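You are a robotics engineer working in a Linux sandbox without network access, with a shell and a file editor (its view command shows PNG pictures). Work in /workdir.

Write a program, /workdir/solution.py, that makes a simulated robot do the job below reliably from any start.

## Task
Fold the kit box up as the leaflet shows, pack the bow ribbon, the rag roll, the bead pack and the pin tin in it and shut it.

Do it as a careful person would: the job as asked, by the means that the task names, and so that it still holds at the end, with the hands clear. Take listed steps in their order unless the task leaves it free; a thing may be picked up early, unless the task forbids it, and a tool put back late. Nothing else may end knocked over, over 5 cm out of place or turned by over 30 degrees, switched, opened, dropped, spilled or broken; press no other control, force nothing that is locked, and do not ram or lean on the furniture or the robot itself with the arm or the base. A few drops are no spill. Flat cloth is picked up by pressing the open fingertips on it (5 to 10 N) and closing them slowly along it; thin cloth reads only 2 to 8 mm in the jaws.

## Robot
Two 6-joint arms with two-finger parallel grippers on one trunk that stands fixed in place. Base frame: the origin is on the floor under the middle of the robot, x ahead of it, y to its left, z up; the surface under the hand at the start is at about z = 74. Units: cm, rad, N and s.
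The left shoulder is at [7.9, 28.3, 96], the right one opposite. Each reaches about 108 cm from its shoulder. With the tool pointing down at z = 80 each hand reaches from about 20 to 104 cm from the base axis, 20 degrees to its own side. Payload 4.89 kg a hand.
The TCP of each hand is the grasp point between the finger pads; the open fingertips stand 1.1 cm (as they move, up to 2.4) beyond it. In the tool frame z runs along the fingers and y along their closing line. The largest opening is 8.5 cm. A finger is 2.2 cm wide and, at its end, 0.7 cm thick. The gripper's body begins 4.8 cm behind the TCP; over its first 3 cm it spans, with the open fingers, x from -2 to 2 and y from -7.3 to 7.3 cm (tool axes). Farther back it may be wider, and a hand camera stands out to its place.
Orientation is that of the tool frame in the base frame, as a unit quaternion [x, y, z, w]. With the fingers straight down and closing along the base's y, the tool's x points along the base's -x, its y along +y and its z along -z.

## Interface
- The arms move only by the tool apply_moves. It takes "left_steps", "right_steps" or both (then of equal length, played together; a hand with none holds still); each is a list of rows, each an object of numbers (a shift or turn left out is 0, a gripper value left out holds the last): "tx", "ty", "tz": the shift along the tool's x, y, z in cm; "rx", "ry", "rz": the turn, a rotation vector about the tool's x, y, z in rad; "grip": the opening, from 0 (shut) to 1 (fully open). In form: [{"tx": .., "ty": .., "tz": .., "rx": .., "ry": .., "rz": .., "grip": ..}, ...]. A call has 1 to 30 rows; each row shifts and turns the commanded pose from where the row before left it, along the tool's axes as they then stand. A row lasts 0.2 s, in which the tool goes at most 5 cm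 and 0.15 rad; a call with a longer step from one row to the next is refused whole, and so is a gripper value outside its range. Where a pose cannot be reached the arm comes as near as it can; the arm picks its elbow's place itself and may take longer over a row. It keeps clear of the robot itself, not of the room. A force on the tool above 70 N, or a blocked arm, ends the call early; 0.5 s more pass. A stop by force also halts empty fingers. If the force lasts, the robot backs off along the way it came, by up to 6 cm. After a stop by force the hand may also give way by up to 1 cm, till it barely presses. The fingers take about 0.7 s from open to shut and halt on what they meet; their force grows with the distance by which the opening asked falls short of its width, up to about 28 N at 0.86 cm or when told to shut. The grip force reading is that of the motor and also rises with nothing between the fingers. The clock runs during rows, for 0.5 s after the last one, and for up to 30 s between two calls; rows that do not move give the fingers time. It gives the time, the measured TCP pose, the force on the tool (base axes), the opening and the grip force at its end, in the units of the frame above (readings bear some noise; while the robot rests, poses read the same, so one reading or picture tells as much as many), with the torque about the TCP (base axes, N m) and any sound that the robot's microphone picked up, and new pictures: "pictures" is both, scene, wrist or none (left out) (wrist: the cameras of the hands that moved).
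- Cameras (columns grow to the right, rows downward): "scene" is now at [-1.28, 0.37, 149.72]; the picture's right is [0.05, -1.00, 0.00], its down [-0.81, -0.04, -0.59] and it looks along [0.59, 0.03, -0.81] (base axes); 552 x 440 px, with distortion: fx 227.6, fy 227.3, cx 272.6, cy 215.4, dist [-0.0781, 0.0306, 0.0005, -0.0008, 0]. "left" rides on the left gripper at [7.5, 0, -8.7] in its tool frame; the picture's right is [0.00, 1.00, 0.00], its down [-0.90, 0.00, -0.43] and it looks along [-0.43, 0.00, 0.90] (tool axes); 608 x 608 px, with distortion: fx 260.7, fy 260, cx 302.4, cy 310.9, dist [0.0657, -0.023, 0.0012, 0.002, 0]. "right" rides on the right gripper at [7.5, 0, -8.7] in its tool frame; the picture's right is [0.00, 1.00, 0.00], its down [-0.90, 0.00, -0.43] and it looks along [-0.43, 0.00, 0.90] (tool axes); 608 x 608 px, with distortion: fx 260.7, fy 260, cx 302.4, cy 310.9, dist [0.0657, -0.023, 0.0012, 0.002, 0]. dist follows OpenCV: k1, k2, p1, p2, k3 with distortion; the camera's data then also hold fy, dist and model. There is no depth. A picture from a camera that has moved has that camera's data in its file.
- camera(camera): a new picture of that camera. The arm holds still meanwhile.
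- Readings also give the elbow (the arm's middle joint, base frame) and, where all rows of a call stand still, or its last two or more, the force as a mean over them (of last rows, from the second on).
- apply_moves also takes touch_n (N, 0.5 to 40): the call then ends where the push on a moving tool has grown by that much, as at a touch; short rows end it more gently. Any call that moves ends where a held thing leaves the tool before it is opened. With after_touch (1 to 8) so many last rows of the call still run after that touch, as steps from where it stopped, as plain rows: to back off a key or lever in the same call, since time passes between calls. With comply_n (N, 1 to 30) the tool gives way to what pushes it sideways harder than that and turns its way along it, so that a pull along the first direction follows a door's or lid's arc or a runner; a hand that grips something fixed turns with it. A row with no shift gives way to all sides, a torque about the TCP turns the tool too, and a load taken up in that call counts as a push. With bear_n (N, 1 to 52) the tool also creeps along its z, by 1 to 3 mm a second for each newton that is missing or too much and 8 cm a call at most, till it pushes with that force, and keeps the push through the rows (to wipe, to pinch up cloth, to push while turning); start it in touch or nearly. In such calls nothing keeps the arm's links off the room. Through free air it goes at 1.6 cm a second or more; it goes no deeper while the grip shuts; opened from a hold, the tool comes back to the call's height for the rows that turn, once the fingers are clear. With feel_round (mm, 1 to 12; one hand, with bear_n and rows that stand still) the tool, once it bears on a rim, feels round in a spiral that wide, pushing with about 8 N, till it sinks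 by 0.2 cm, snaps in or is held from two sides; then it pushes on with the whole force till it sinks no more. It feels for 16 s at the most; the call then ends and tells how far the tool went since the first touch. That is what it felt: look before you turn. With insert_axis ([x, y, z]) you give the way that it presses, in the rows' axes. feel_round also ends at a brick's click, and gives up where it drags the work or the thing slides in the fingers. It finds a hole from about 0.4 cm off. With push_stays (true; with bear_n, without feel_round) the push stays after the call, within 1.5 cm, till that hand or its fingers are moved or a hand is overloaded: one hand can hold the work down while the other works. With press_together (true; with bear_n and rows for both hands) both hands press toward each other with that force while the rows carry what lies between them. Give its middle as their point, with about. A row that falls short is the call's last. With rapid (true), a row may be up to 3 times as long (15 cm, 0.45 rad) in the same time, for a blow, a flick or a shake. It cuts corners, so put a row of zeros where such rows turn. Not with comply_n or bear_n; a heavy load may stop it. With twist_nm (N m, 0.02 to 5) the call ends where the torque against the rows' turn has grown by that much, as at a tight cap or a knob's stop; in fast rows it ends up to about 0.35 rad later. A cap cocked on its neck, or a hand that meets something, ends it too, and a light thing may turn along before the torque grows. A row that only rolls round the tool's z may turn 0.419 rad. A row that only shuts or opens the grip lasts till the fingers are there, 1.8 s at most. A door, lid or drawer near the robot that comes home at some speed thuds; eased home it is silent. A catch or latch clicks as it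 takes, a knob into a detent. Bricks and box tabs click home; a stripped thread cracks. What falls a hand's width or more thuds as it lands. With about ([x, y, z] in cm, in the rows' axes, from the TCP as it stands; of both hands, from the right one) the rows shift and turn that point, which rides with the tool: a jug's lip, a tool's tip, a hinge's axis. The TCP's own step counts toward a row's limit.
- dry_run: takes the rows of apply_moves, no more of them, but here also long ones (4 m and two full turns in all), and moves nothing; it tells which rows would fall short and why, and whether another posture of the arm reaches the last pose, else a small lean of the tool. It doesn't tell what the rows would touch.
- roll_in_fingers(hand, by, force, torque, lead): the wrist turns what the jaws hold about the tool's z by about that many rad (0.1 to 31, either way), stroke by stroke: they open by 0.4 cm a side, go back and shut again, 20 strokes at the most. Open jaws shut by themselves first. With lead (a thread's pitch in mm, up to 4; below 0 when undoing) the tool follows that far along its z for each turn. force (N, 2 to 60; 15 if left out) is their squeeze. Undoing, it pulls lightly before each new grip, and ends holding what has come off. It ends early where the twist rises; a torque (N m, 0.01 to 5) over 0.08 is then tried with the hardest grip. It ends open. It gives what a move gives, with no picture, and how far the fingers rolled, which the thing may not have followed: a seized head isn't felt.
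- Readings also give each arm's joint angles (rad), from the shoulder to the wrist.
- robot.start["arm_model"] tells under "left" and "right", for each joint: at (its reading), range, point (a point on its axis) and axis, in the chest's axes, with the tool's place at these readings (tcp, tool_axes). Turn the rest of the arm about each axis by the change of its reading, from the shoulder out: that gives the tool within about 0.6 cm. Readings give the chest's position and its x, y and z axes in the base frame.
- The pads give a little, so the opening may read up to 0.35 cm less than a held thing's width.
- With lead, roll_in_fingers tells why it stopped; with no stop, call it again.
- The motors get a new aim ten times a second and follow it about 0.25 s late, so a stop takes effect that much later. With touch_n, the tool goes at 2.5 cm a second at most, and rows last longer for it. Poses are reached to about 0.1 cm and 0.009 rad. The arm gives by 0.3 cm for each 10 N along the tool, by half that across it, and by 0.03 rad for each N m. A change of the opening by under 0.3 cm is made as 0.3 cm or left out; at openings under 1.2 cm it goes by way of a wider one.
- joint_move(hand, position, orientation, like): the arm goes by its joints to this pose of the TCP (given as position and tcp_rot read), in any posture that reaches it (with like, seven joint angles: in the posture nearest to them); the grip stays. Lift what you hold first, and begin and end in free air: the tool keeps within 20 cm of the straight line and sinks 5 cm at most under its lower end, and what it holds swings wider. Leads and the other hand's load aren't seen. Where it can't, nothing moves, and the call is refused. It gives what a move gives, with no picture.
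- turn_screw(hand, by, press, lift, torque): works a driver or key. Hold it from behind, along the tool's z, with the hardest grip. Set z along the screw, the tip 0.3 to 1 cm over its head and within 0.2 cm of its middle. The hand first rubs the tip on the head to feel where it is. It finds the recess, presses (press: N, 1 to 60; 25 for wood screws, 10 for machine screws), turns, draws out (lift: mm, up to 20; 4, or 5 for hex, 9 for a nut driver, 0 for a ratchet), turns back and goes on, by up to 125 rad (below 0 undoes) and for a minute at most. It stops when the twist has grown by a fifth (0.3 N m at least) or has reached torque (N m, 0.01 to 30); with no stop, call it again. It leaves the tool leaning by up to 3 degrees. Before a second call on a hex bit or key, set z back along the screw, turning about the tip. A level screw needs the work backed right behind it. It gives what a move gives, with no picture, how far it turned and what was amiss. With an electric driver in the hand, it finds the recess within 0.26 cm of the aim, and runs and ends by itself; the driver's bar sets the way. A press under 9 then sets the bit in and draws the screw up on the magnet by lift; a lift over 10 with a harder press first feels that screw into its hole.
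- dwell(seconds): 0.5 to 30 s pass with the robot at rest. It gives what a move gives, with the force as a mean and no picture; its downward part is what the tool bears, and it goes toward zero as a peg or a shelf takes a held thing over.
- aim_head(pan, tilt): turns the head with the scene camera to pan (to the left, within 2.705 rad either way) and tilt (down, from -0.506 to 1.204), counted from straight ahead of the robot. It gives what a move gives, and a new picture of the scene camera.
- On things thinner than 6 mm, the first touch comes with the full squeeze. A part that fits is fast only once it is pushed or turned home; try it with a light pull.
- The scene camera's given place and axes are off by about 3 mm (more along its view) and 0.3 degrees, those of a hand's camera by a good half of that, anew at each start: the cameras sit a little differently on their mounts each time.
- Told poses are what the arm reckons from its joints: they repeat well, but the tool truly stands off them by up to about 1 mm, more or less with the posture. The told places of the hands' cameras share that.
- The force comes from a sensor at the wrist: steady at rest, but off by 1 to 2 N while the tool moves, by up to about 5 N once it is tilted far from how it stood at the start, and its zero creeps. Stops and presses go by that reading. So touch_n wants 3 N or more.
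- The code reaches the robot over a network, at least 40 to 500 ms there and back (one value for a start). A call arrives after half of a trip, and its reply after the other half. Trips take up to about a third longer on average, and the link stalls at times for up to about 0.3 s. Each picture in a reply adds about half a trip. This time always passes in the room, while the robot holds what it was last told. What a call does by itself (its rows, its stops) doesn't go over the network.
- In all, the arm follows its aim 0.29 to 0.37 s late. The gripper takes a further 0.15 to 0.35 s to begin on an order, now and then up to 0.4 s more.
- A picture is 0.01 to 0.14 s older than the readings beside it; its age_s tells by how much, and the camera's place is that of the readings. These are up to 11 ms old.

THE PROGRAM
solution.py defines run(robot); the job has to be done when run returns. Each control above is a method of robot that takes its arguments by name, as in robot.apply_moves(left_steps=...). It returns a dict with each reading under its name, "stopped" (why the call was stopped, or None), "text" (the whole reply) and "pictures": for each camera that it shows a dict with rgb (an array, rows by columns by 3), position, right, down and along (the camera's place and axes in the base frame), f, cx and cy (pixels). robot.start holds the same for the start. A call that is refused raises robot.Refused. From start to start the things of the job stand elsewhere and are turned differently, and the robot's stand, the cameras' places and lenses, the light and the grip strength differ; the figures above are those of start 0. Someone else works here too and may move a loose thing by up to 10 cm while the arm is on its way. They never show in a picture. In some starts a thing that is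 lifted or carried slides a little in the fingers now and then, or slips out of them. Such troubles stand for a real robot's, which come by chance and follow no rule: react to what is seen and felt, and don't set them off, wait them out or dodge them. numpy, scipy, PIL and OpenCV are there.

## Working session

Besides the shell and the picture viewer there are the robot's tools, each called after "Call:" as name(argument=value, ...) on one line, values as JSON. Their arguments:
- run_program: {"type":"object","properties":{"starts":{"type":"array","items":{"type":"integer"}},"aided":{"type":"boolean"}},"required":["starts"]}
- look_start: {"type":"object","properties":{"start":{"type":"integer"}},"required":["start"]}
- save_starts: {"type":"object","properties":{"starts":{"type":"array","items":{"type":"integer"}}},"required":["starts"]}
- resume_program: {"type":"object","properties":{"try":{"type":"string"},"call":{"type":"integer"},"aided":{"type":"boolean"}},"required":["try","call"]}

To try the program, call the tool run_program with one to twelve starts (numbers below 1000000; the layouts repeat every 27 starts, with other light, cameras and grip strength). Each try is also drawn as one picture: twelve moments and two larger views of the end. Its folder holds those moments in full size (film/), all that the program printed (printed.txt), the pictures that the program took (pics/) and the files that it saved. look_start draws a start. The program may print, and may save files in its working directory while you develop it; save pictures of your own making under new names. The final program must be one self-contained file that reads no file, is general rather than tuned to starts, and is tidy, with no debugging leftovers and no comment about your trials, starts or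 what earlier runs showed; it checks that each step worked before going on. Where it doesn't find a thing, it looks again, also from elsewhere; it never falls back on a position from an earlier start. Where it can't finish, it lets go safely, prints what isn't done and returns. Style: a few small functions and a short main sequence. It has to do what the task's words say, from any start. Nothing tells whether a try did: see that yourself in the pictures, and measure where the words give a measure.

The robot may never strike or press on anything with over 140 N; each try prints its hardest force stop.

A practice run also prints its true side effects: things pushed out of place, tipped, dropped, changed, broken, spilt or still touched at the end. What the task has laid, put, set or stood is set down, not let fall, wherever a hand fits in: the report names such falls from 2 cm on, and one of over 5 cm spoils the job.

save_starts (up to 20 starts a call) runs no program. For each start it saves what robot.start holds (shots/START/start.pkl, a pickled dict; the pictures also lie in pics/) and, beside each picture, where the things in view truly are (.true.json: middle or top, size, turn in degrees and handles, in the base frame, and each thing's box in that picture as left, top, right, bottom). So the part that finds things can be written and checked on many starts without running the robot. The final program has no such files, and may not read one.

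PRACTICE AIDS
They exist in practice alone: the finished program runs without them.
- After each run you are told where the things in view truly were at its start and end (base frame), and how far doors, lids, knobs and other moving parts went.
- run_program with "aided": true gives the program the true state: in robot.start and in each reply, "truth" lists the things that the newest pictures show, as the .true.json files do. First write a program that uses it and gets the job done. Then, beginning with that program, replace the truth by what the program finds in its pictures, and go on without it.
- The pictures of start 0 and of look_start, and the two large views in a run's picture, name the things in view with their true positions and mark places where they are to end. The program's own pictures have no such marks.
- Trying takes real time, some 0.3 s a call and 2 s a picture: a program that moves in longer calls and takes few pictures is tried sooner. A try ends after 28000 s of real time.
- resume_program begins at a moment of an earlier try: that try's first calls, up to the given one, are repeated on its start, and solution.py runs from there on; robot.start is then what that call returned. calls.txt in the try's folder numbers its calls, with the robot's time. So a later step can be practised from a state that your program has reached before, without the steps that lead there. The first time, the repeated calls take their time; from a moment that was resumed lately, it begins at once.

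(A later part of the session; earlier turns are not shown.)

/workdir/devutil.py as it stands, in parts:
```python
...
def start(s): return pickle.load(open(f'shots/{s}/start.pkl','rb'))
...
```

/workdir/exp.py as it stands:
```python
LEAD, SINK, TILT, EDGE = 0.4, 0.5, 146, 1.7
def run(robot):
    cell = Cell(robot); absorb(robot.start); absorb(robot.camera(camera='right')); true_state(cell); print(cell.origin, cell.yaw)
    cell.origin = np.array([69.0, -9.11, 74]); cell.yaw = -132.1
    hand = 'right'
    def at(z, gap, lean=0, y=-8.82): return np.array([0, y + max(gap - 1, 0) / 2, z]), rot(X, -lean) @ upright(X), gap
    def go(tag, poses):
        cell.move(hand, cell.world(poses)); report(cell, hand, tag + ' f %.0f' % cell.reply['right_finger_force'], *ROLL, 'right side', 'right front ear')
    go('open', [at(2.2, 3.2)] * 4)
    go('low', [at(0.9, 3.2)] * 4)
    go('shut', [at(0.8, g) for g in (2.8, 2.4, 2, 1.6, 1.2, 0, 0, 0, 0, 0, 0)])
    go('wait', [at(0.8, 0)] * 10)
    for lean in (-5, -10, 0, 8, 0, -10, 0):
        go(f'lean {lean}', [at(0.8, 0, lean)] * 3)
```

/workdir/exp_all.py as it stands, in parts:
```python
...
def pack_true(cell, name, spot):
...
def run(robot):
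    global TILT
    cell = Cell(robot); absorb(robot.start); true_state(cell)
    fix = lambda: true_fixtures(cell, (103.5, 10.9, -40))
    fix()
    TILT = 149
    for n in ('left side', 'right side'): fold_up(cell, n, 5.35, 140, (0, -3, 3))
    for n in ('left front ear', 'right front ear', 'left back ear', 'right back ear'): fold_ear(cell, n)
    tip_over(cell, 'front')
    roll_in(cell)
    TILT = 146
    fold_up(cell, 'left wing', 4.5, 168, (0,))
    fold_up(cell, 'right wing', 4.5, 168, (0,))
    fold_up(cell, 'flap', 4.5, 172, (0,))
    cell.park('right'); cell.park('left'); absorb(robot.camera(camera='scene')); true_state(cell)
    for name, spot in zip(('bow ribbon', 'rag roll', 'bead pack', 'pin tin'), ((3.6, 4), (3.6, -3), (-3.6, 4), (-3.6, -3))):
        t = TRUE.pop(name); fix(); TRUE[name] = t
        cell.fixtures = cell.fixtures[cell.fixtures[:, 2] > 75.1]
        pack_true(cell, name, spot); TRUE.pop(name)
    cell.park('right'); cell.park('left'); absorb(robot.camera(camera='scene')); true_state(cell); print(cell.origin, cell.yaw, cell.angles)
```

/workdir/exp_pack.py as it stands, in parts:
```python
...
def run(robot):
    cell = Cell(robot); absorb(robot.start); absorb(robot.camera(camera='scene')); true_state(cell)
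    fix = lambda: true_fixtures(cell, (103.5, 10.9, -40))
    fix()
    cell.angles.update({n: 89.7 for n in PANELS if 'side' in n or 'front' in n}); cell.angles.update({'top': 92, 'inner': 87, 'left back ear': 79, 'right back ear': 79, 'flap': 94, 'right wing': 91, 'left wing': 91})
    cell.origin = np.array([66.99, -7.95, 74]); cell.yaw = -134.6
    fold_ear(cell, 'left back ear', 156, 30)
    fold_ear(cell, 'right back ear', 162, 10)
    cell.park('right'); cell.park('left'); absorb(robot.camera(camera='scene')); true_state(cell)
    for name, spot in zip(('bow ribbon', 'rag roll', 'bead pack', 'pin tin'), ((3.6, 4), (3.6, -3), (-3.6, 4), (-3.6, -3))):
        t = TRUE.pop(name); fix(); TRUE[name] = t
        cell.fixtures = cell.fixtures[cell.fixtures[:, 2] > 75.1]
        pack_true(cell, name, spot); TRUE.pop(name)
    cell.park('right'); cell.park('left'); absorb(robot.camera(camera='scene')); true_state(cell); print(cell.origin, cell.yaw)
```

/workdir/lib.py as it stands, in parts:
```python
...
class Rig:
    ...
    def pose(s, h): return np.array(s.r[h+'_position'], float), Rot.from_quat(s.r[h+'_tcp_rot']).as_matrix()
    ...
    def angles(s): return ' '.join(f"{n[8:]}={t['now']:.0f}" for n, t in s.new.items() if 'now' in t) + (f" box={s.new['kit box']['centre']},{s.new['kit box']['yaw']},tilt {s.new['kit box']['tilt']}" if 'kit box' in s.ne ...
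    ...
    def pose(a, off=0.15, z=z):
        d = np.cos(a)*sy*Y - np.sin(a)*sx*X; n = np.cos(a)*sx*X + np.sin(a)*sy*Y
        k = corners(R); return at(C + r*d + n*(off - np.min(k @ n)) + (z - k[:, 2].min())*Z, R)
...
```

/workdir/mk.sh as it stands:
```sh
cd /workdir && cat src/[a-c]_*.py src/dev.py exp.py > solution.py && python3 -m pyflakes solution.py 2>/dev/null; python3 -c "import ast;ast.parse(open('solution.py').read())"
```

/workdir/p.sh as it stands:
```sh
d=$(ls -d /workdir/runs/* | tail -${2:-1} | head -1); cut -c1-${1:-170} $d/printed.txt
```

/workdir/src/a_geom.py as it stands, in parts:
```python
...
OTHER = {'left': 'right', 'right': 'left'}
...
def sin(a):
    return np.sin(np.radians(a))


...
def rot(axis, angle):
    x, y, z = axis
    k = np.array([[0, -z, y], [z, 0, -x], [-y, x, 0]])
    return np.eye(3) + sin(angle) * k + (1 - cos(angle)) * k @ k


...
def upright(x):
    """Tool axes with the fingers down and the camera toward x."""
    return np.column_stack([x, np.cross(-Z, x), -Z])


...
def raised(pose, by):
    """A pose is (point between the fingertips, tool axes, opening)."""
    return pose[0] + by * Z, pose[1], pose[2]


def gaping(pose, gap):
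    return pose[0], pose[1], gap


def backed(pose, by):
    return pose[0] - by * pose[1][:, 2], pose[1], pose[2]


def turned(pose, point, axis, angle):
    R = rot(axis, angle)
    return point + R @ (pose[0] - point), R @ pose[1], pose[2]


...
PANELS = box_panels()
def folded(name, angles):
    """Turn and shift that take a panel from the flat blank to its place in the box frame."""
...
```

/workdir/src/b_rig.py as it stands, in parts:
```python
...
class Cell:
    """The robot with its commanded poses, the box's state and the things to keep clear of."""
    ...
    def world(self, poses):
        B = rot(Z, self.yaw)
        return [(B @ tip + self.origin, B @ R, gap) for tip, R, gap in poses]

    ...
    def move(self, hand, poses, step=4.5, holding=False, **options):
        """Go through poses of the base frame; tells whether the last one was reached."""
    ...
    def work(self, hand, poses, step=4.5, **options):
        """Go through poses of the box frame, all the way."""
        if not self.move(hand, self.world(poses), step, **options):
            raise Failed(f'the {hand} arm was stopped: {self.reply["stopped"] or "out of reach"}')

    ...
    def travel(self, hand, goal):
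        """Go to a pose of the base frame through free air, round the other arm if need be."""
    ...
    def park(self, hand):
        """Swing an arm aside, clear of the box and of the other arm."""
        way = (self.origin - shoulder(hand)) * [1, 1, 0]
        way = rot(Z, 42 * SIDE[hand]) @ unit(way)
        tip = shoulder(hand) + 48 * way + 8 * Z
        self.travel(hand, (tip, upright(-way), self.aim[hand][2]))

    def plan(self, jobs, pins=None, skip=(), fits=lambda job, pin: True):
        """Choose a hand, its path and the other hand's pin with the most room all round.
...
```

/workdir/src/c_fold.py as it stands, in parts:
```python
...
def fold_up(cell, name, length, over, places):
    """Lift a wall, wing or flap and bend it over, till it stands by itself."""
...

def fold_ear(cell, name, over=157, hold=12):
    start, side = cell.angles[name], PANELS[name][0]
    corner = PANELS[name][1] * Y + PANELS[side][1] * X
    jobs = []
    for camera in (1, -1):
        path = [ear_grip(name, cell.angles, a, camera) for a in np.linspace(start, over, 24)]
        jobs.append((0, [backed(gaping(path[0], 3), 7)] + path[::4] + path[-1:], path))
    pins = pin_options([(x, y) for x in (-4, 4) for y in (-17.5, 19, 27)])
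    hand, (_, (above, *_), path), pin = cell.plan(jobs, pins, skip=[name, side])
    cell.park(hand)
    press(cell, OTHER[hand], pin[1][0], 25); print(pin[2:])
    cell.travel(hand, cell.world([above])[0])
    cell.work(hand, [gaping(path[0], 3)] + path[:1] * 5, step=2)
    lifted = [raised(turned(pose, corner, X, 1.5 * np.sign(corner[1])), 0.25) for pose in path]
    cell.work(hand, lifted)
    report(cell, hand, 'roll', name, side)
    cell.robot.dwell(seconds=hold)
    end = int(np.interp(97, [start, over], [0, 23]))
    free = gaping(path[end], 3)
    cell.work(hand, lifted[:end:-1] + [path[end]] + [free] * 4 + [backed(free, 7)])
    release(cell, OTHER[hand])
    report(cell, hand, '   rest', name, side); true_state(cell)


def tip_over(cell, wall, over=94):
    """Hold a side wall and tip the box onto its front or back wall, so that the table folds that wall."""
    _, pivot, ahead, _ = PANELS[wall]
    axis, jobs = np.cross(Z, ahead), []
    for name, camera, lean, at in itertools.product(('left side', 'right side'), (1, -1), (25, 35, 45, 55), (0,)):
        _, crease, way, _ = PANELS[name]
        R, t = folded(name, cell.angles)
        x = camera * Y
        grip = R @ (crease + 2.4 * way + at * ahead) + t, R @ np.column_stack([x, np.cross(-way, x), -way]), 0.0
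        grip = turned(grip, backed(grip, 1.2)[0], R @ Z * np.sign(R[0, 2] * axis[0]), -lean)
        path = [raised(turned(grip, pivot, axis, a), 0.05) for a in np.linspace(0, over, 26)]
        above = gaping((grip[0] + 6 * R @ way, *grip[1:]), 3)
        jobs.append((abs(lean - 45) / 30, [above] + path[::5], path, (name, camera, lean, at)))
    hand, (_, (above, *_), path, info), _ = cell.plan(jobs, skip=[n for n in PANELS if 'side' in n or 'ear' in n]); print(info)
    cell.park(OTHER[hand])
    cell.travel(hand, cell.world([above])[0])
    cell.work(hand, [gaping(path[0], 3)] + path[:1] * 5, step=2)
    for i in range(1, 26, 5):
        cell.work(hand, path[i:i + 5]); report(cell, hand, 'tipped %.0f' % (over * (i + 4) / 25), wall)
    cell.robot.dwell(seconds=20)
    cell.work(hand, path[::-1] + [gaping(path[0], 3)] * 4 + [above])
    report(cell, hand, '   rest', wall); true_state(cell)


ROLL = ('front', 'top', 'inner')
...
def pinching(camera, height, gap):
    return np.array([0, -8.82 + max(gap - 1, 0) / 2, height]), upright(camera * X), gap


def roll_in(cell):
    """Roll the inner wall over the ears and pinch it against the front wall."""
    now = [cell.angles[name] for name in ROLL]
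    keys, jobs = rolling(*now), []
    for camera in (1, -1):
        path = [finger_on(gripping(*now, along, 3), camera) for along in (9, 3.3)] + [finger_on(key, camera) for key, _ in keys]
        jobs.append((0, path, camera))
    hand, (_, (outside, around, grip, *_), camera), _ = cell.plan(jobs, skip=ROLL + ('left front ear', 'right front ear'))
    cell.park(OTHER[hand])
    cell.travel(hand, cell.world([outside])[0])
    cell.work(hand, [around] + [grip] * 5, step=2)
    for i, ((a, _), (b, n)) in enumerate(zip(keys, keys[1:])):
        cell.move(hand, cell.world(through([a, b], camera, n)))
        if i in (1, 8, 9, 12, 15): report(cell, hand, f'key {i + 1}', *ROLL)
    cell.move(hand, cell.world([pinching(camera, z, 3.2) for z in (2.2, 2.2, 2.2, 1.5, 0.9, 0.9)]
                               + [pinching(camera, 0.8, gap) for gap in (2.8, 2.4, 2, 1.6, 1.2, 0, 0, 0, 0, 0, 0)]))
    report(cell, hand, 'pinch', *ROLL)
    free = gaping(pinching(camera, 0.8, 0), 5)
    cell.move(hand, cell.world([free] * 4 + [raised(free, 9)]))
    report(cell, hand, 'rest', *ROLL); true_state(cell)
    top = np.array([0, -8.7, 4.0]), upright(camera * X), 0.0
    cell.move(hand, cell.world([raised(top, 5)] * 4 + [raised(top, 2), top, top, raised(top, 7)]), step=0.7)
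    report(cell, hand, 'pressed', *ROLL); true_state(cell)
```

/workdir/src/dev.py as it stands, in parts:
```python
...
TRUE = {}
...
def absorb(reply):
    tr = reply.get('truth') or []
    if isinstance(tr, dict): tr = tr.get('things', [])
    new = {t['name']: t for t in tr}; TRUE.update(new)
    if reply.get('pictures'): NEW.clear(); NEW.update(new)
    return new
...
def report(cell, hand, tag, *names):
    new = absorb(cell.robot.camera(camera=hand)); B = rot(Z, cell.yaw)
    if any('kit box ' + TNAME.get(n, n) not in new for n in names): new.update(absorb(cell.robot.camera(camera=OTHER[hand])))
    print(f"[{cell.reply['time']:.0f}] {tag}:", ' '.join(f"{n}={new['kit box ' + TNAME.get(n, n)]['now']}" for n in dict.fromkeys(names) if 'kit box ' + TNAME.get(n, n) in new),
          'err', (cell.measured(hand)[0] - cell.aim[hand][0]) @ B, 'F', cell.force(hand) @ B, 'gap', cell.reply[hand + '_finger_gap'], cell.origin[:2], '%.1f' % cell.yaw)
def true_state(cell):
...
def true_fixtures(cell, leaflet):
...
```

Call:
resume_program(try="059_start14", call=141, aided=true)

```text
start 14: the program ran to its end; ended at 537 s after 23 calls; force stops 0; side effects: kit front is still touched; kit inner is still touched; picture: runs/060_start14/film.png
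truly, at the start (base frame, cm): kit box middle [69.3, -9.6, 74.1], turned -134.0 degrees; bow ribbon middle [44.9, 9.8, 76.1], turned -54.0 degrees; kit box inside top [69.4, -9.7, 74.3], turned -134.0 degrees; rag roll middle [51.8, 14.8, 76.2], turned -54.0 degrees; bead pack middle [58.5, 19.6, 76.1], turned -54.0 degrees; pin tin middle [65.2, 24.4, 76.0], turned -54.0 degrees; kit box right front ear middle [52.0, -10.7, 74.1], turned to -0.0 degrees (shut 90.0, open 0.0); kit box right side middle [60.4, -18.8, 74.1], turned to -0.0 degrees (shut 90.0, open 0.0); kit box front wall middle [60.8, -1.4, 74.1], turned to -0.0 degrees (shut 90.0, open 0.0); kit box wall top middle [58.6, 0.7, 74.1], turned to -0.0 degrees (shut 90.0, open 0.0); kit box right back ear middle [68.9, -26.9, 74.1], turned to 0.0 degrees (shut 90.0, open 0.0); goods board middle [55.1, 17.1, 74.4], turned -54.0 degrees; kit box inner wall middle [56.5, 2.7, 74.1], turned to -0.0 degrees (shut 90.0, open 0.0); kit box back wall middle [77.8, -17.8, 74.1], turned to -0.0 degrees (shut 90.0, open 0.0); kit box left front ear middle [69.7, 7.8, 74.1], turned to -0.0 degrees (shut 90.0, open 0.0); kit box left side middle [78.2, -0.3, 74.1], turned to 0.0 degrees (shut 90.0, open 0.0)
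truly, at the end (base frame, cm): kit box middle [69.0, -9.1, 74.2], turned -132.0 degrees; bow ribbon middle [44.9, 10.0, 76.1], turned -54.0 degrees; kit box inside top [69.1, -9.2, 74.4], turned -132.0 degrees; rag roll middle [51.8, 15.0, 76.2], turned -54.0 degrees; bead pack middle [58.4, 19.8, 76.1], turned -54.0 degrees; pin tin middle [65.1, 24.7, 76.0], turned -54.0 degrees; kit box inner wall middle [62.7, -3.4, 77.1], turned to 104.4 degrees (shut 90.0, open 0.0); kit box front wall middle [62.2, -2.9, 77.0], turned to 89.8 degrees (shut 90.0, open 0.0); kit box wall top middle [62.5, -3.2, 79.7], turned to 75.8 degrees (shut 90.0, open 0.0); kit box left front ear middle [67.3, 2.2, 77.0], turned to 89.6 degrees (shut 90.0, open 0.0); kit box right front ear middle [57.6, -8.6, 77.0], turned to 89.6 degrees (shut 90.0, open 0.0); kit box left side middle [75.9, -1.5, 76.9], turned to 88.6 degrees (shut 90.0, open 0.0); kit box right side middle [62.1, -16.7, 76.9], turned to 88.6 degrees (shut 90.0, open 0.0); kit box left back ear middle [80.3, -9.5, 76.9], turned to 93.2 degrees (shut 90.0, open 0.0); kit box right back ear middle [70.6, -20.4, 76.9], turned to 91.9 degrees (shut 90.0, open 0.0); kit box back wall middle [77.7, -17.0, 74.2], turned to 0.3 degrees (shut 90.0, open 0.0)
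truly, parts that move: kit box right front ear turns from 90 (shut) to 0 (open) degrees: -0 at the start, -18.8 to 156.8 on the way, 89.6 at the end; kit box right side turns from 90 (shut) to 0 (open) degrees: -0 at the start, -0 to 144.3 on the way, 88.6 at the end; kit box front wall turns from 90 (shut) to 0 (open) degrees: -0 at the start, -0.1 to 90.7 on the way, 89.8 at the end; kit box wall top turns from 90 (shut) to 0 (open) degrees: -0 at the start, -0.1 to 93.8 on the way, 75.8 at the end; kit box right back ear turns from 90 (shut) to 0 (open) degrees: 0 at the start, -19.1 to 156.6 on the way, 91.9 at the end; kit box inner wall turns from 90 (shut) to 0 (open) degrees: -0 at the start, -0.2 to 109.7 on the way, 104.4 at the end; kit box back wall turns from 90 (shut) to 0 (open) degrees: -0 at the start, -2.8 to 1.1 on the way, 0.3 at the end; kit box left front ear turns from 90 (shut) to 0 (open) degrees: -0 at the start, -14.7 to 157.6 on the way, 89.6 at the end
[69.28 -9.35 74.  ] -132.0384626460278
[506] open f 1: front=88.1 top=88.8 inner=57.4 right side=89.4 right front ear=89.5 err [-0.   -0.08  0.01] F [-0.65  1.17  1.7 ] gap 3.19 [69.   -9.11] -132.1
[508] low f 1: front=88.4 top=88.4 inner=65.4 right side=89.1 right front ear=89.5 err [-0.02 -0.05  0.02] F [-0.24  0.86  2.5 ] gap 3.23 [69.   -9.11] -132.1
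[513] shut f 25: front=90.0 top=70.6 inner=109.5 right side=88.3 right front ear=89.6 err [-0.03 -0.04 -0.03] F [-0.08  1.28  1.6 ] gap 0.92 [69.   -9.11] -132.1
[517] wait f 25: front=89.9 top=71.6 inner=108.5 right side=88.4 right front ear=89.6 err [-0.04 -0.07 -0.05] F [-0.68  0.46  0.8 ] gap 0.92 [69.   -9.11] -132.1
[519] lean -5 f 25: front=89.9 top=71.8 inner=108.4 right side=88.4 right front ear=89.6 err [-0.05 -0.11  0.  ] F [-0.24  0.86  0.8 ] gap 0.92 [69.   -9.11] -132.1
[522] lean -10 f 25: front=89.9 top=71.8 inner=108.4 right side=88.4 right front ear=89.6 err [ 0.   -0.06 -0.02] F [-0.92 -0.02  1.6 ] gap 0.92 [69.   -9.11] -132.1
[524] lean 0 f 25: front=90.0 top=72.2 inner=108.0 right side=88.5 right front ear=89.6 err [-0.04 -0.08 -0.01] F [-0.55  0.31 -0.1 ] gap 0.92 [69.   -9.11] -132.1
[527] lean 8 f 24: front=90.5 top=75.9 inner=104.4 right side=88.6 right front ear=90.0 err [-0.03  0.    0.1 ] F [-1.3 -0.5  4.1] gap 1.28 [69.   -9.11] -132.1
[531] lean 0 f 20: front=89.8 top=75.8 inner=104.5 right side=88.6 right front ear=89.6 err [-0.07 -0.03 -0.02] F [-0.46  0.66 -0.1 ] gap 0.92 [69.   -9.11] -132.1
[534] lean -10 f 20: front=89.8 top=75.6 inner=104.6 right side=88.6 right front ear=89.6 err [-0.03 -0.03 -0.07] F [-0.04  0.64 -0.3 ] gap 0.92 [69.   -9.11] -132.1
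[536] lean 0 f 19: front=89.8 top=75.8 inner=104.4 right side=88.6 right front ear=89.6 err [-0.03 -0.03 -0.03] F [-0.14  0.01 -0.2 ] gap 0.92 [69.   -9.11] -132.1
```

```bash
cd /workdir && python3 - <<'E'
s=open('exp.py').read()
a=s.index("    go('open'")
s=s[:a]+'''    print(robot.start['right_finger_gap'], robot.start['right_finger_force'])
    go('wait', [at(0.8, 0)] * 10)
    for lean in (-5, -10, 0, 8, 0):
        go(f'lean {lean}', [at(0.8, 0, lean)] * 3)
'''
open('exp.py','w').write(s)
E
sh mk.sh
```

```text
(no output)
```

Call:
resume_program(try="059_start14", call=142, aided=true)

```text
start 14: the program ran to its end; ended at 525 s after 13 calls; force stops 0; side effects: kit front is still touched; kit inner is still touched; picture: runs/061_start14/film.png
truly, at the start (base frame, cm): kit box middle [69.3, -9.6, 74.1], turned -134.0 degrees; bow ribbon middle [44.9, 9.8, 76.1], turned -54.0 degrees; kit box inside top [69.4, -9.7, 74.3], turned -134.0 degrees; rag roll middle [51.8, 14.8, 76.2], turned -54.0 degrees; bead pack middle [58.5, 19.6, 76.1], turned -54.0 degrees; pin tin middle [65.2, 24.4, 76.0], turned -54.0 degrees; kit box right front ear middle [52.0, -10.7, 74.1], turned to -0.0 degrees (shut 90.0, open 0.0); kit box right side middle [60.4, -18.8, 74.1], turned to -0.0 degrees (shut 90.0, open 0.0); kit box front wall middle [60.8, -1.4, 74.1], turned to -0.0 degrees (shut 90.0, open 0.0); kit box wall top middle [58.6, 0.7, 74.1], turned to -0.0 degrees (shut 90.0, open 0.0); kit box right back ear middle [68.9, -26.9, 74.1], turned to 0.0 degrees (shut 90.0, open 0.0); goods board middle [55.1, 17.1, 74.4], turned -54.0 degrees; kit box inner wall middle [56.5, 2.7, 74.1], turned to -0.0 degrees (shut 90.0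, open 0.0); kit box back wall middle [77.8, -17.8, 74.1], turned to -0.0 degrees (shut 90.0, open 0.0); kit box left front ear middle [69.7, 7.8, 74.1], turned to -0.0 degrees (shut 90.0, open 0.0); kit box left side middle [78.2, -0.3, 74.1], turned to 0.0 degrees (shut 90.0, open 0.0)
truly, at the end (base frame, cm): kit box middle [68.9, -9.1, 74.2], turned -132.0 degrees; bow ribbon middle [44.9, 10.0, 76.1], turned -54.0 degrees; kit box inside top [69.1, -9.2, 74.3], turned -132.0 degrees; rag roll middle [51.8, 15.0, 76.2], turned -54.0 degrees; bead pack middle [58.4, 19.8, 76.1], turned -54.0 degrees; pin tin middle [65.1, 24.7, 76.0], turned -54.0 degrees; kit box inner wall middle [62.6, -3.4, 77.0], turned to 103.6 degrees (shut 90.0, open 0.0); kit box front wall middle [62.1, -3.0, 76.8], turned to 90.1 degrees (shut 90.0, open 0.0); kit box wall top middle [62.4, -3.2, 79.5], turned to 76.8 degrees (shut 90.0, open 0.0); kit box right front ear middle [57.5, -8.6, 76.9], turned to 89.7 degrees (shut 90.0, open 0.0); kit box left side middle [75.8, -1.5, 76.8], turned to 88.7 degrees (shut 90.0, open 0.0); kit box right side middle [62.1, -16.7, 76.8], turned to 88.7 degrees (shut 90.0, open 0.0); kit box left back ear middle [80.2, -9.5, 76.9], turned to 93.2 degrees (shut 90.0, open 0.0); kit box right back ear middle [70.5, -20.4, 76.9], turned to 91.9 degrees (shut 90.0, open 0.0); kit box back wall middle [77.7, -17.0, 74.2], turned to 0.1 degrees (shut 90.0, open 0.0); goods board middle [55.0, 17.4, 74.4], turned -54.0 degrees
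truly, parts that move: kit box right front ear turns from 90 (shut) to 0 (open) degrees: -0 at the start, -0 to 90 on the way, 89.7 at the end; kit box right side turns from 90 (shut) to 0 (open) degrees: -0 at the start, -0 to 89.9 on the way, 88.7 at the end; kit box front wall turns from 90 (shut) to 0 (open) degrees: -0 at the start, -0 to 90.5 on the way, 90.1 at the end; kit box wall top turns from 90 (shut) to 0 (open) degrees: -0 at the start, -0 to 89.6 on the way, 76.8 at the end; kit box right back ear turns from 90 (shut) to 0 (open) degrees: 0 at the start, 0 to 92 on the way, 91.9 at the end; kit box inner wall turns from 90 (shut) to 0 (open) degrees: -0 at the start, -0 to 108.2 on the way, 103.6 at the end; kit box back wall turns from 90 (shut) to 0 (open) degrees: -0 at the start, -2.4 to 0.6 on the way, 0.1 at the end; kit box left front ear turns from 90 (shut) to 0 (open) degrees: -0 at the start, -0 to -0 on the way, -0 at the end
[68.69 -8.8  74.  ] -132.02590821677495
1.96 19.1
[511] wait f 21: front=90.3 top=72.1 inner=108.1 right side=88.5 right front ear=89.8 err [ 0.02 -0.06  0.07] F [-0.19 -0.98  4.9 ] gap 0.92 [69.   -9.11] -132.1
[514] lean -5 f 21: front=89.9 top=72.5 inner=107.7 right side=88.5 right front ear=89.6 err [ 0.03 -0.09  0.06] F [-0.62  0.24  2.7 ] gap 0.92 [69.   -9.11] -132.1
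[516] lean -10 f 21: front=89.9 top=72.5 inner=107.6 right side=88.5 right front ear=89.6 err [ 0.02 -0.07  0.08] F [-0.9  -1.09  6.3 ] gap 0.92 [69.   -9.11] -132.1
[519] lean 0 f 21: front=90.1 top=73.3 inner=106.9 right side=88.5 right front ear=89.7 err [ 0.01 -0.03  0.07] F [0.33 0.83 3.8 ] gap 0.92 [69.   -9.11] -132.1
[522] lean 8 f 24: front=90.5 top=76.9 inner=103.5 right side=88.7 right front ear=90.0 err [0.02 0.03 0.13] F [-0.22 -0.2   4.1 ] gap 1.32 [69.   -9.11] -132.1
[525] lean 0 f 20: front=90.1 top=76.8 inner=103.6 right side=88.7 right front ear=89.7 err [ 0.05 -0.05 -0.09] F [-0.8   1.03  0.4 ] gap 0.92 [69.   -9.11] -132.1
```

```bash
cd /workdir && python3 - <<'E'
p='src/c_fold.py'; s=open(p).read()
s=s.replace("(25, 35, 45, 55), (0,)):","(25, 35, 45, 55), (5.0,)):").replace("over=94):","over=92):")
s=s.replace("def fold_ear(cell, name, over=157, hold=12):","def fold_ear(cell, name, over=153, hold=10):")
s=s.replace("""    report(cell, hand, 'pinch', *ROLL)
""","""    for lean in (0, 0, 6, -6, 0, 6, -6, 0):
        print('   gap', cell.reply[hand + '_finger_gap'])
        if cell.reply[hand + '_finger_gap'] < 1.15:
            break
        shut = pinching(camera, 0.8, 0)
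        cell.move(hand, cell.world([turned(shut, shut[0], X, lean)] * 12))
    report(cell, hand, 'pinch', *ROLL)
""")
open(p,'w').write(s)
s=open('exp_all.py').read()
s=s.replace("    for n in ('left side', 'right side'): fold_up(cell, n, 5.35, 140, (0, -3, 3))\n    for n in ('left front ear', 'right front ear', 'left back ear', 'right back ear'): fold_ear(cell, n)\n","    cell.angles.update({n: 92 for n in PANELS if 'ear' in n}); cell.angles.update({'left side': 83, 'right side': 86}); cell.origin = np.array([69.12, -9.45, 74]); cell.yaw = -133.0\n")
s=s.replace("absorb(robot.start); true_state(cell)","absorb(robot.start); absorb(robot.camera(camera='scene')); true_state(cell)")
open('exp.py','w').write(s)
E
sh mk.sh; awk '$2>370 && $2<390' runs/059_start14/calls.txt
```

```text
95 374.4 s apply_moves
96 376.4 s apply_moves
97 376.8 s camera
98 380.9 s apply_moves
99 387.5 s apply_moves
```

```bash
cd /workdir && python3 - <<'E'
s=open('exp.py').read()
s=s.replace("    tip_over(cell, 'front')","    cell.park('left'); cell.park('right'); absorb(robot.camera(camera='scene')); true_state(cell); fix()\n    tip_over(cell, 'front')")
open('exp.py','w').write(s)
E
sh mk.sh
```

```text
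(no output)
```

Call:
resume_program(try="059_start14", call=97, aided=true)

```text
start 14: the program crashed; ended at 665 s after 110 calls; force stops 0; side effects: none; picture: runs/062_start14/film.png
truly, at the start (base frame, cm): kit box middle [69.3, -9.6, 74.1], turned -134.0 degrees; bow ribbon middle [44.9, 9.8, 76.1], turned -54.0 degrees; kit box inside top [69.4, -9.7, 74.3], turned -134.0 degrees; rag roll middle [51.8, 14.8, 76.2], turned -54.0 degrees; bead pack middle [58.5, 19.6, 76.1], turned -54.0 degrees; pin tin middle [65.2, 24.4, 76.0], turned -54.0 degrees; kit box right front ear middle [52.0, -10.7, 74.1], turned to -0.0 degrees (shut 90.0, open 0.0); kit box right side middle [60.4, -18.8, 74.1], turned to -0.0 degrees (shut 90.0, open 0.0); kit box front wall middle [60.8, -1.4, 74.1], turned to -0.0 degrees (shut 90.0, open 0.0); kit box wall top middle [58.6, 0.7, 74.1], turned to -0.0 degrees (shut 90.0, open 0.0); kit box right back ear middle [68.9, -26.9, 74.1], turned to 0.0 degrees (shut 90.0, open 0.0); goods board middle [55.1, 17.1, 74.4], turned -54.0 degrees; kit box inner wall middle [56.5, 2.7, 74.1], turned to -0.0 degrees (shut 90.0, open 0.0); kit box back wall middle [77.8, -17.8, 74.1], turned to -0.0 degrees (shut 90.0, open 0.0); kit box left front ear middle [69.7, 7.8, 74.1], turned to -0.0 degrees (shut 90.0, open 0.0); kit box left side middle [78.2, -0.3, 74.1], turned to 0.0 degrees (shut 90.0, open 0.0)
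truly, at the end (base frame, cm): kit box middle [68.4, -9.3, 74.2], turned -131.0 degrees; bow ribbon middle [44.9, 9.8, 76.1], turned -54.0 degrees; kit box inside top [68.5, -9.4, 74.3], turned -131.0 degrees; rag roll middle [51.8, 14.8, 76.2], turned -54.0 degrees; bead pack middle [58.5, 19.6, 76.1], turned -54.0 degrees; pin tin middle [65.2, 24.4, 76.0], turned -54.0 degrees; kit box right lid wing middle [79.6, -32.1, 76.2], turned to 90.8 degrees (shut 90.0, open 0.0); kit box lid middle [85.8, -24.6, 74.1], turned to 0.0 degrees (shut 90.0, open 0.0); kit box right back ear middle [70.1, -20.5, 76.8], turned to 91.9 degrees (shut 90.0, open 0.0); kit box lid flap middle [93.9, -31.7, 74.2], turned to 0.2 degrees (shut 90.0, open 0.0); kit box back wall middle [77.3, -17.1, 74.2], turned to -0.0 degrees (shut 90.0, open 0.0); kit box left lid wing middle [92.4, -17.6, 76.2], turned to 91.5 degrees (shut 90.0, open 0.0); kit box left back ear middle [79.7, -9.6, 76.8], turned to 93.1 degrees (shut 90.0, open 0.0); kit box right side middle [61.7, -16.9, 76.8], turned to 89.2 degrees (shut 90.0, open 0.0); kit box left side middle [75.1, -1.6, 76.8], turned to 89.2 degrees (shut 90.0, open 0.0); kit box right front ear middle [57.0, -8.9, 76.8], turned to 89.6 degrees (shut 90.0, open 0.0)
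truly, parts that move: kit box right front ear turns from 90 (shut) to 0 (open) degrees: -0 at the start, -18.8 to 156.8 on the way, 89.6 at the end; kit box right side turns from 90 (shut) to 0 (open) degrees: -0 at the start, -0 to 144.3 on the way, 89.2 at the end; kit box front wall turns from 90 (shut) to 0 (open) degrees: -0 at the start, -0.1 to 91.2 on the way, 89.5 at the end; kit box wall top turns from 90 (shut) to 0 (open) degrees: -0 at the start, -0 to 98.2 on the way, 89.3 at the end; kit box right back ear turns from 90 (shut) to 0 (open) degrees: 0 at the start, -19.1 to 156.6 on the way, 91.9 at the end; kit box inner wall turns from 90 (shut) to 0 (open) degrees: -0 at the start, -0 to 108.8 on the way, 90 at the end; kit box back wall turns from 90 (shut) to 0 (open) degrees: -0 at the start, -2.8 to 1.1 on the way, -0 at the end; kit box left front ear turns from 90 (shut) to 0 (open) degrees: -0 at the start, -14.7 to 157.6 on the way, 89.6 at the end
-0.13  0.02  0.95] F [-5.61  1.58 11.3 ] gap 6.16 [68.67 -9.59] -133.3
[568]      rest: left wing=28.1 err [ 0.01 -0.02  0.2 ] F [ 0.   0.  -0.4] gap 8.51 [68.67 -9.59] -133.3
[578] scooped f 10.6: left wing=85.6 err [-0.   -0.04  0.43] F [-0.79 -0.48  5.2 ] gap 0.4 [68.26 -9.82] -134.1
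[583] tilted: left wing=144.4 err [0.03 0.02 0.16] F [0.31 1.83 3.2 ] gap 0.33 [68.26 -9.82] -134.1
[588]      rest: left wing=79.8 err [0.01 0.01 0.1 ] F [ 0.28 -0.   -0.5 ] gap 4.0 [68.26 -9.82] -134.1
[596] toppled: left wing=165.8 err [ 0.09 -0.02  0.23] F [ 0.71 -0.01  3.3 ] gap 0.0 [68.23 -9.98] -133.9
[600]      rest: left wing=91.8 err [ 0.07 -0.04  0.07] F [ 0.15  0.28 -0.5 ] gap 0.0 [68.23 -9.98] -133.9
   plan right room 0.9
[619] stroke: right wing=38.3 err [-0.07  0.07  0.89] F [ 4.62 -1.56 14.5 ] gap 6.93 [68.29 -9.91] -133.3
[622]      rest: right wing=15.4 err [0.09 0.01 0.11] F [ 0.14 -0.   -0.2 ] gap 8.51 [68.29 -9.91] -133.3
[630] stroke: right wing=55.8 err [-0.02  0.1   0.89] F [ 3.8   1.35 13.7 ] gap 6.45 [68.38 -9.76] -133.0
[632]      rest: right wing=27.3 err [ 0.1  -0.03  0.12] F [ 0.49 -0.23  0.  ] gap 8.51 [68.38 -9.76] -133.0
[643] scooped f 19.4: right wing=89.4 err [0.14 0.02 0.31] F [3.56 0.56 6.9 ] gap 0.29 [68.43 -9.51] -132.6
[648] tilted: right wing=144.6 err [ 0.   -0.05  0.06] F [ 2.93  0.66 -0.9 ] gap 0.33 [68.43 -9.51] -132.6
[653]      rest: right wing=78.1 err [ 0.13 -0.04  0.05] F [ 0.2  -0.36 -0.3 ] gap 4.0 [68.43 -9.51] -132.6
[661] toppled: right wing=165.2 err [-0.   -0.09  0.28] F [-1.34  0.13  3.8 ] gap 0.0 [68.41 -9.53] -132.5
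[664]      rest: right wing=90.8 err [ 0.1  -0.05  0.02] F [ 0.3   0.41 -0.1 ] gap 0.0 [68.41 -9.53] -132.5
   plan right room -0.3
      joints [-0.3   0.41  6.65 11.55] things [9.84 3.98 4.27 1.05] [ 1 13 13 13] table [10.58  3.58  3.52  1.1 ]
Traceback (most recent call last):
  File "solution.py", line 696, in run
    fold_up(cell, 'flap', 4.5, 172, (0,))
    ~~~~~~~^^^^^^^^^^^^^^^^^^^^^^^^^^^^^^
  File "solution.py", line 445, in fold_up
    hand, (_, path, site), _ = cell.plan(jobs, skip=family)
                               ~~~~~~~~~^^^^^^^^^^^^^^^^^^^
  File "solution.py", line 357, in plan
    raise Failed('no way to place the hands')
<run_path>.Failed: no way to place the hands
```

```bash
cd /workdir && sh p.sh 150 | grep -v "held thing" | head -26; tail -1 runs/062*/calls.txt
```

```text
   few truths 1
   plan right room 3.7
('right side', 1, 45, 5.0)
[402] tipped 18: front=12.0 err [0.01 0.   0.11] F [-1.26  2.52  1.6 ] gap 0.29 [69.12 -9.45] -133.0
[404] tipped 37: front=21.5 err [-0.06 -0.03  0.17] F [-0.43  1.78  2.6 ] gap 0.33 [69.12 -9.45] -133.0
[407] tipped 55: front=39.5 err [-0.02 -0.01  0.16] F [0.31 0.84 3.1 ] gap 0.33 [69.12 -9.45] -133.0
[410] tipped 74: front=56.6 err [-0.03  0.01  0.49] F [ 0.05  3.32 10.1 ] gap 0.33 [69.12 -9.45] -133.0
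[412] tipped 92: front=74.6 err [-0.01 -0.12  0.79] F [ 4.43 -4.75 18.  ] gap 0.33 [69.12 -9.45] -133.0
[443]    rest: front=41.0 err [-0.01  0.05  0.02] F [-0.71  1.94 -1.2 ] gap 2.99 [69.12 -9.45] -133.0
   plan right room 3.5
[467] key 2: front=91.0 top=47.3 inner=15.6 err [-0.04 -0.1   0.  ] F [0.05 2.62 1.2 ] gap 0.33 [69.3  -9.24] -132.4
[487] key 9: front=89.1 top=65.0 inner=12.2 err [-0.03  0.04  0.22] F [0.99 1.44 3.3 ] gap 3.04 [69.3  -9.24] -132.4
[491] key 10: front=90.3 top=98.2 inner=20.9 err [-0.07  0.16  0.37] F [-2.16  2.36  3.7 ] gap 4.07 [69.3  -9.24] -132.4
[502] key 13: front=75.5 top=83.2 inner=11.7 err [-0.02 -0.01  0.18] F [2.13 0.18 2.8 ] gap 6.56 [69.3  -9.24] -132.4
[510] key 16: front=88.5 top=86.0 inner=73.2 err [0.02 0.06 0.08] F [-0.9  0.4  2.1] gap 2.11 [69.3  -9.24] -132.4
   gap 1.36
   gap 0.92
[519] pinch: front=89.9 top=71.4 inner=108.7 err [-0.05 -0.03  0.03] F [-0.36 -0.05  1.3 ] gap 0.92 [69.3  -9.24] -132.4
[523] rest: front=89.7 top=73.2 inner=105.7 err [-0.06  0.05  0.07] F [-0.26  0.58 -0.4 ] gap 4.99 [69.3  -9.24] -132.4
   ! right heard: click, click
[529] pressed: front=89.5 top=89.3 inner=90.0 err [-0.02  0.06  0.11] F [-0.31  0.79 -0.2 ] gap 0.0 [69.2  -9.28] -132.1
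   plan right room 1.1
[543] stroke: left wing=11.2 err [-0.16  0.04  0.68] F [-4.65  0.37  9.4 ] gap 6.95 [69.2  -9.29] -132.2
[547]      rest: left wing=11.2 err [0.01 0.06 0.12] F [-0.05  0.36 -0.5 ] gap 8.51 [69.2  -9.29] -132.2
[555] stroke: left wing=45.9 err [-0.09  0.08  0.93] F [-4.51  0.6  11.7 ] gap 6.6 [68.9  -9.44] -132.8
[558]      rest: left wing=21.3 err [0.06 0.03 0.15] F [-0.12  0.43 -0.6 ] gap 8.47 [68.9  -9.44] -132.8
207 665.0 s camera
```

```bash
cd /workdir && python3 - <<'E'
s=open('exp_all.py').read()
a=s.index('def run')
s=s[:a]+'''def run(robot):
    cell = Cell(robot); absorb(robot.start)
    cell.origin = np.array([68.41, -9.53, 74]); cell.yaw = -132.5
    cell.angles.update({n: 90 for n in PANELS if n not in ('back', 'lid', 'flap', 'base')})
    cell.park('left'); cell.park('right'); absorb(robot.camera(camera='scene')); true_state(cell)
    fix = lambda: true_fixtures(cell, (103.5, 10.9, -40))
    fix()
    grip = np.array([0, -8.82, 2.5]), upright(X), 0.0
    cell.travel('right', cell.world([raised(gaping(grip, 4), 8)])[0])
    to = (grip[0] - 5 * Y, *grip[1:])
    cell.work('right', [gaping(grip, 4)] + [grip] * 5 + [to] + [gaping(to, 4)] * 4 + [raised(gaping(to, 4), 12)], step=2)
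    cell.park('right'); absorb(robot.camera(camera='scene')); true_state(cell)
    fold_up(cell, 'flap', 4.5, 172, (0,))
    cell.park('right'); cell.park('left'); absorb(robot.camera(camera='scene')); true_state(cell)
    for name, spot in zip(('bow ribbon', 'rag roll', 'bead pack', 'pin tin'), ((3.6, 4), (3.6, -3), (-3.6, 4), (-3.6, -3))):
        t = TRUE.pop(name); fix(); TRUE[name] = t
        cell.fixtures = cell.fixtures[cell.fixtures[:, 2] > 75.1]
        pack_true(cell, name, spot); TRUE.pop(name)
    cell.park('right'); cell.park('left'); absorb(robot.camera(camera='scene')); true_state(cell); print(cell.origin, cell.yaw, cell.angles)
'''
open('exp.py','w').write(s)
E
sh mk.sh
```

```text
(no output)
```

Call:
resume_program(try="062_start14", call=207, aided=true)

```text
start 14: the program ran to its end; ended at 858 s after 63 calls; force stops 0; side effects: none; picture: runs/063_start14/film.png
truly, at the start (base frame, cm): kit box middle [69.3, -9.6, 74.1], turned -134.0 degrees; bow ribbon middle [44.9, 9.8, 76.1], turned -54.0 degrees; kit box inside top [69.4, -9.7, 74.3], turned -134.0 degrees; rag roll middle [51.8, 14.8, 76.2], turned -54.0 degrees; bead pack middle [58.5, 19.6, 76.1], turned -54.0 degrees; pin tin middle [65.2, 24.4, 76.0], turned -54.0 degrees; kit box right front ear middle [52.0, -10.7, 74.1], turned to -0.0 degrees (shut 90.0, open 0.0); kit box right side middle [60.4, -18.8, 74.1], turned to -0.0 degrees (shut 90.0, open 0.0); kit box front wall middle [60.8, -1.4, 74.1], turned to -0.0 degrees (shut 90.0, open 0.0); kit box wall top middle [58.6, 0.7, 74.1], turned to -0.0 degrees (shut 90.0, open 0.0); kit box right back ear middle [68.9, -26.9, 74.1], turned to 0.0 degrees (shut 90.0, open 0.0); goods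 board middle [55.1, 17.1, 74.4], turned -54.0 degrees; kit box inner wall middle [56.5, 2.7, 74.1], turned to -0.0 degrees (shut 90.0, open 0.0); kit box back wall middle [77.8, -17.8, 74.1], turned to -0.0 degrees (shut 90.0, open 0.0); kit box left front ear middle [69.7, 7.8, 74.1], turned to -0.0 degrees (shut 90.0, open 0.0); kit box left side middle [78.2, -0.3, 74.1], turned to 0.0 degrees (shut 90.0, open 0.0)
truly, at the end (base frame, cm): kit box middle [65.4, -6.7, 74.1], turned -132.0 degrees; bow ribbon middle [66.1, -12.1, 75.5], turned 138.0 degrees; kit box inside top [65.6, -6.8, 74.3], turned -132.0 degrees; rag roll middle [60.9, -7.4, 75.6], turned 138.0 degrees; bead pack middle [70.9, -6.7, 75.5], turned -42.0 degrees; pin tin middle [65.6, -2.0, 75.4], turned -42.0 degrees; goods board middle [55.1, 17.1, 74.4], turned -54.0 degrees; kit box right lid wing middle [76.3, -29.6, 76.2], turned to 90.6 degrees (shut 90.0, open 0.0)
truly, parts that move: kit box right front ear turns from 90 (shut) to 0 (open) degrees: -0 at the start, -0 to 99.3 on the way, 89.6 at the end; kit box right side turns from 90 (shut) to 0 (open) degrees: -0 at the start, -0 to 90.2 on the way, 89.1 at the end; kit box front wall turns from 90 (shut) to 0 (open) degrees: -0 at the start, -0 to 91.2 on the way, 89.5 at the end; kit box wall top turns from 90 (shut) to 0 (open) degrees: -0 at the start, -0 to 98.2 on the way, 88 at the end; kit box right back ear turns from 90 (shut) to 0 (open) degrees: 0 at the start, 0 to 92.1 on the way, 91.8 at the end; kit box inner wall turns from 90 (shut) to 0 (open) degrees: -0 at the start, -0 to 108.8 on the way, 91.2 at the end; kit box back wall turns from 90 (shut) to 0 (open) degrees: -0 at the start, -2.8 to 0.5 on the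 way, 0 at the end; kit box left front ear turns from 90 (shut) to 0 (open) degrees: -0 at the start, -0 to 99 on the way, 89.6 at the end
   few truths 1
   few truths 1
   plan right room 0.2
      joints [ 0.16  0.87  7.02 11.14] things [9.84 3.98 4.27 1.05] [ 1 13 13 13] table [10.58  3.58  3.52  1.1 ]
[706] stroke: flap=0.0 err [-0.11 -0.06  0.09] F [0.07 0.07 2.1 ] gap 6.95 [68.41 -9.53] -132.5
[710]      rest: flap=0.0 err [-0.12  0.    0.  ] F [-0.2   0.36 -0.9 ] gap 8.51 [68.41 -9.53] -132.5
[718] stroke: flap=34.0 err [-0.25  0.12  0.9 ] F [ 1.69  5.15 13.4 ] gap 6.93 [65.72 -7.14] -132.0
[722]      rest: flap=13.4 err [-0.11 -0.04  0.04] F [ 0.09  0.35 -0.9 ] gap 8.51 [65.72 -7.14] -132.0
[730] stroke: flap=48.4 err [-0.24  0.17  0.89] F [ 0.2   6.22 14.2 ] gap 6.51 [65.54 -6.95] -131.9
[732]      rest: flap=23.0 err [-0.17 -0.12  0.03] F [ 0.13 -0.15 -0.9 ] gap 8.51 [65.54 -6.95] -131.9
[743] scooped f 8.5: flap=83.0 err [-0.19 -0.02  0.36] F [-1.33  1.77  4.4 ] gap 0.48 [65.28 -6.59] -132.1
[747] tilted: flap=143.7 err [-0.12 -0.15  0.13] F [ 2.17 -0.46  1.8 ] gap 0.35 [65.28 -6.59] -132.1
[752]      rest: flap=77.5 err [-0.11 -0.11  0.06] F [ 0.16  0.28 -1.1 ] gap 4.0 [65.28 -6.59] -132.1
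[760] toppled: flap=169.8 err [-0.15 -0.18  0.28] F [ 0.31 -0.79  2.  ] gap 0.0 [65.16 -6.47] -132.1
[764]      rest: flap=92.5 err [-0.18 -0.09  0.12] F [ 0.22  0.2  -0.9 ] gap 0.0 [65.16 -6.47] -132.1
   few truths 2
   plan left room 0.8
   plan left room 0.9
   plan left room 1.2
   plan left room 1.0
   few truths 2
[65.42 -6.72 74.  ] -132.1311944955156 {'base': 0.0, 'front': 89.5, 'top': 88.0, 'inner': 91.2, 'back': 0.0, 'lid': -0.0, 'flap': 92.5, 'left side': 89.1, 'left wing': 91.5, 'left front ear': 89.6, 'left back ear': 93.0, 'right side': 89.1, 'right wing': 90.6, 'right front ear': 89.6, 'right back ear': 91.8}
```

```bash
cd /workdir && tail -1 runs/063*/calls.txt
```

```text
270 857.7 s camera
```

```bash
cd /workdir && cat > exp_lid0.py <<'E'
LEAD, SINK, TILT, EDGE = 0.4, 0.5, 146, 1.7
LID = ('back', 'lid', 'flap', 'left wing', 'right wing')
def slid(cell):
    import copy
    c = copy.copy(cell); c.angles = dict(cell.angles); true_state(c); print('      slid', ((c.origin - cell.origin) @ rot(Z, cell.yaw))[:2], '%.1f' % (c.yaw - cell.yaw))

def carried(pose, name, angles):
    R, t = folded(name, angles)
    return R @ pose[0] + t, R @ pose[1], pose[2]

def setup(robot, x, y, yaw):
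    cell = Cell(robot); absorb(robot.start); true_fixtures(cell, (103.5, 10.9, -40))
    cell.origin = np.array([x, y, 74]); cell.yaw = yaw
    cell.angles.update({n: 90 for n in PANELS if n not in ('back', 'lid', 'base')})
    cell.fixtures = cell.fixtures[np.linalg.norm(cell.fixtures - cell.origin, axis=1) > 12]
    return cell

def raise_lid(cell, way, back):
    jobs = []
    for s, camera, lean, y in itertools.product((1, -1), (1, -1), (30, 40, 50, 60), (21, 23, 25)):
        grip = np.array([9.7 * s, y, 0.6 + 1.1 * sin(lean)]), rot(X, -lean) @ upright(camera * Y), 0.0
        path, down = ([raised(carried(grip, 'lid', {'back': b, 'lid': l}), 0.05) for b, l in w] for w in (way, back))
        jobs.append((0, [backed(gaping(grip, 3), 7)] + path[::4] + path[-1:], path, down, (s, camera, lean, y)))
    hand, (_, (above, *_), path, down, info), _ = cell.plan(jobs, skip=LID); print(info)
    cell.park(OTHER[hand])
    cell.travel(hand, cell.world([above])[0])
    cell.work(hand, [gaping(path[0], 3)] + path[:1] * 5, step=2)
    for i in range(0, len(path), 5):
        cell.work(hand, path[i:i + 5]); report(cell, hand, f'up {way[min(i + 4, len(way) - 1)]}', *LID)
    cell.robot.dwell(seconds=20); report(cell, hand, 'held', *LID)
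    free = gaping(down[-1], 3)
    cell.work(hand, down + [free] * 4 + [backed(free, 7)])
    report(cell, hand, 'rest', *LID); slid(cell)
E
cat exp_lid0.py - > exp.py <<'E'
def run(robot):
    cell = setup(robot, 65.42, -6.72, -132.1)
    raise_lid(cell, np.linspace((0, 0), (70, 55), 30), np.linspace((70, 55), (40, 30), 12))
    absorb(robot.camera(camera='scene'))
E
sh mk.sh
```

```text
(no output)
```

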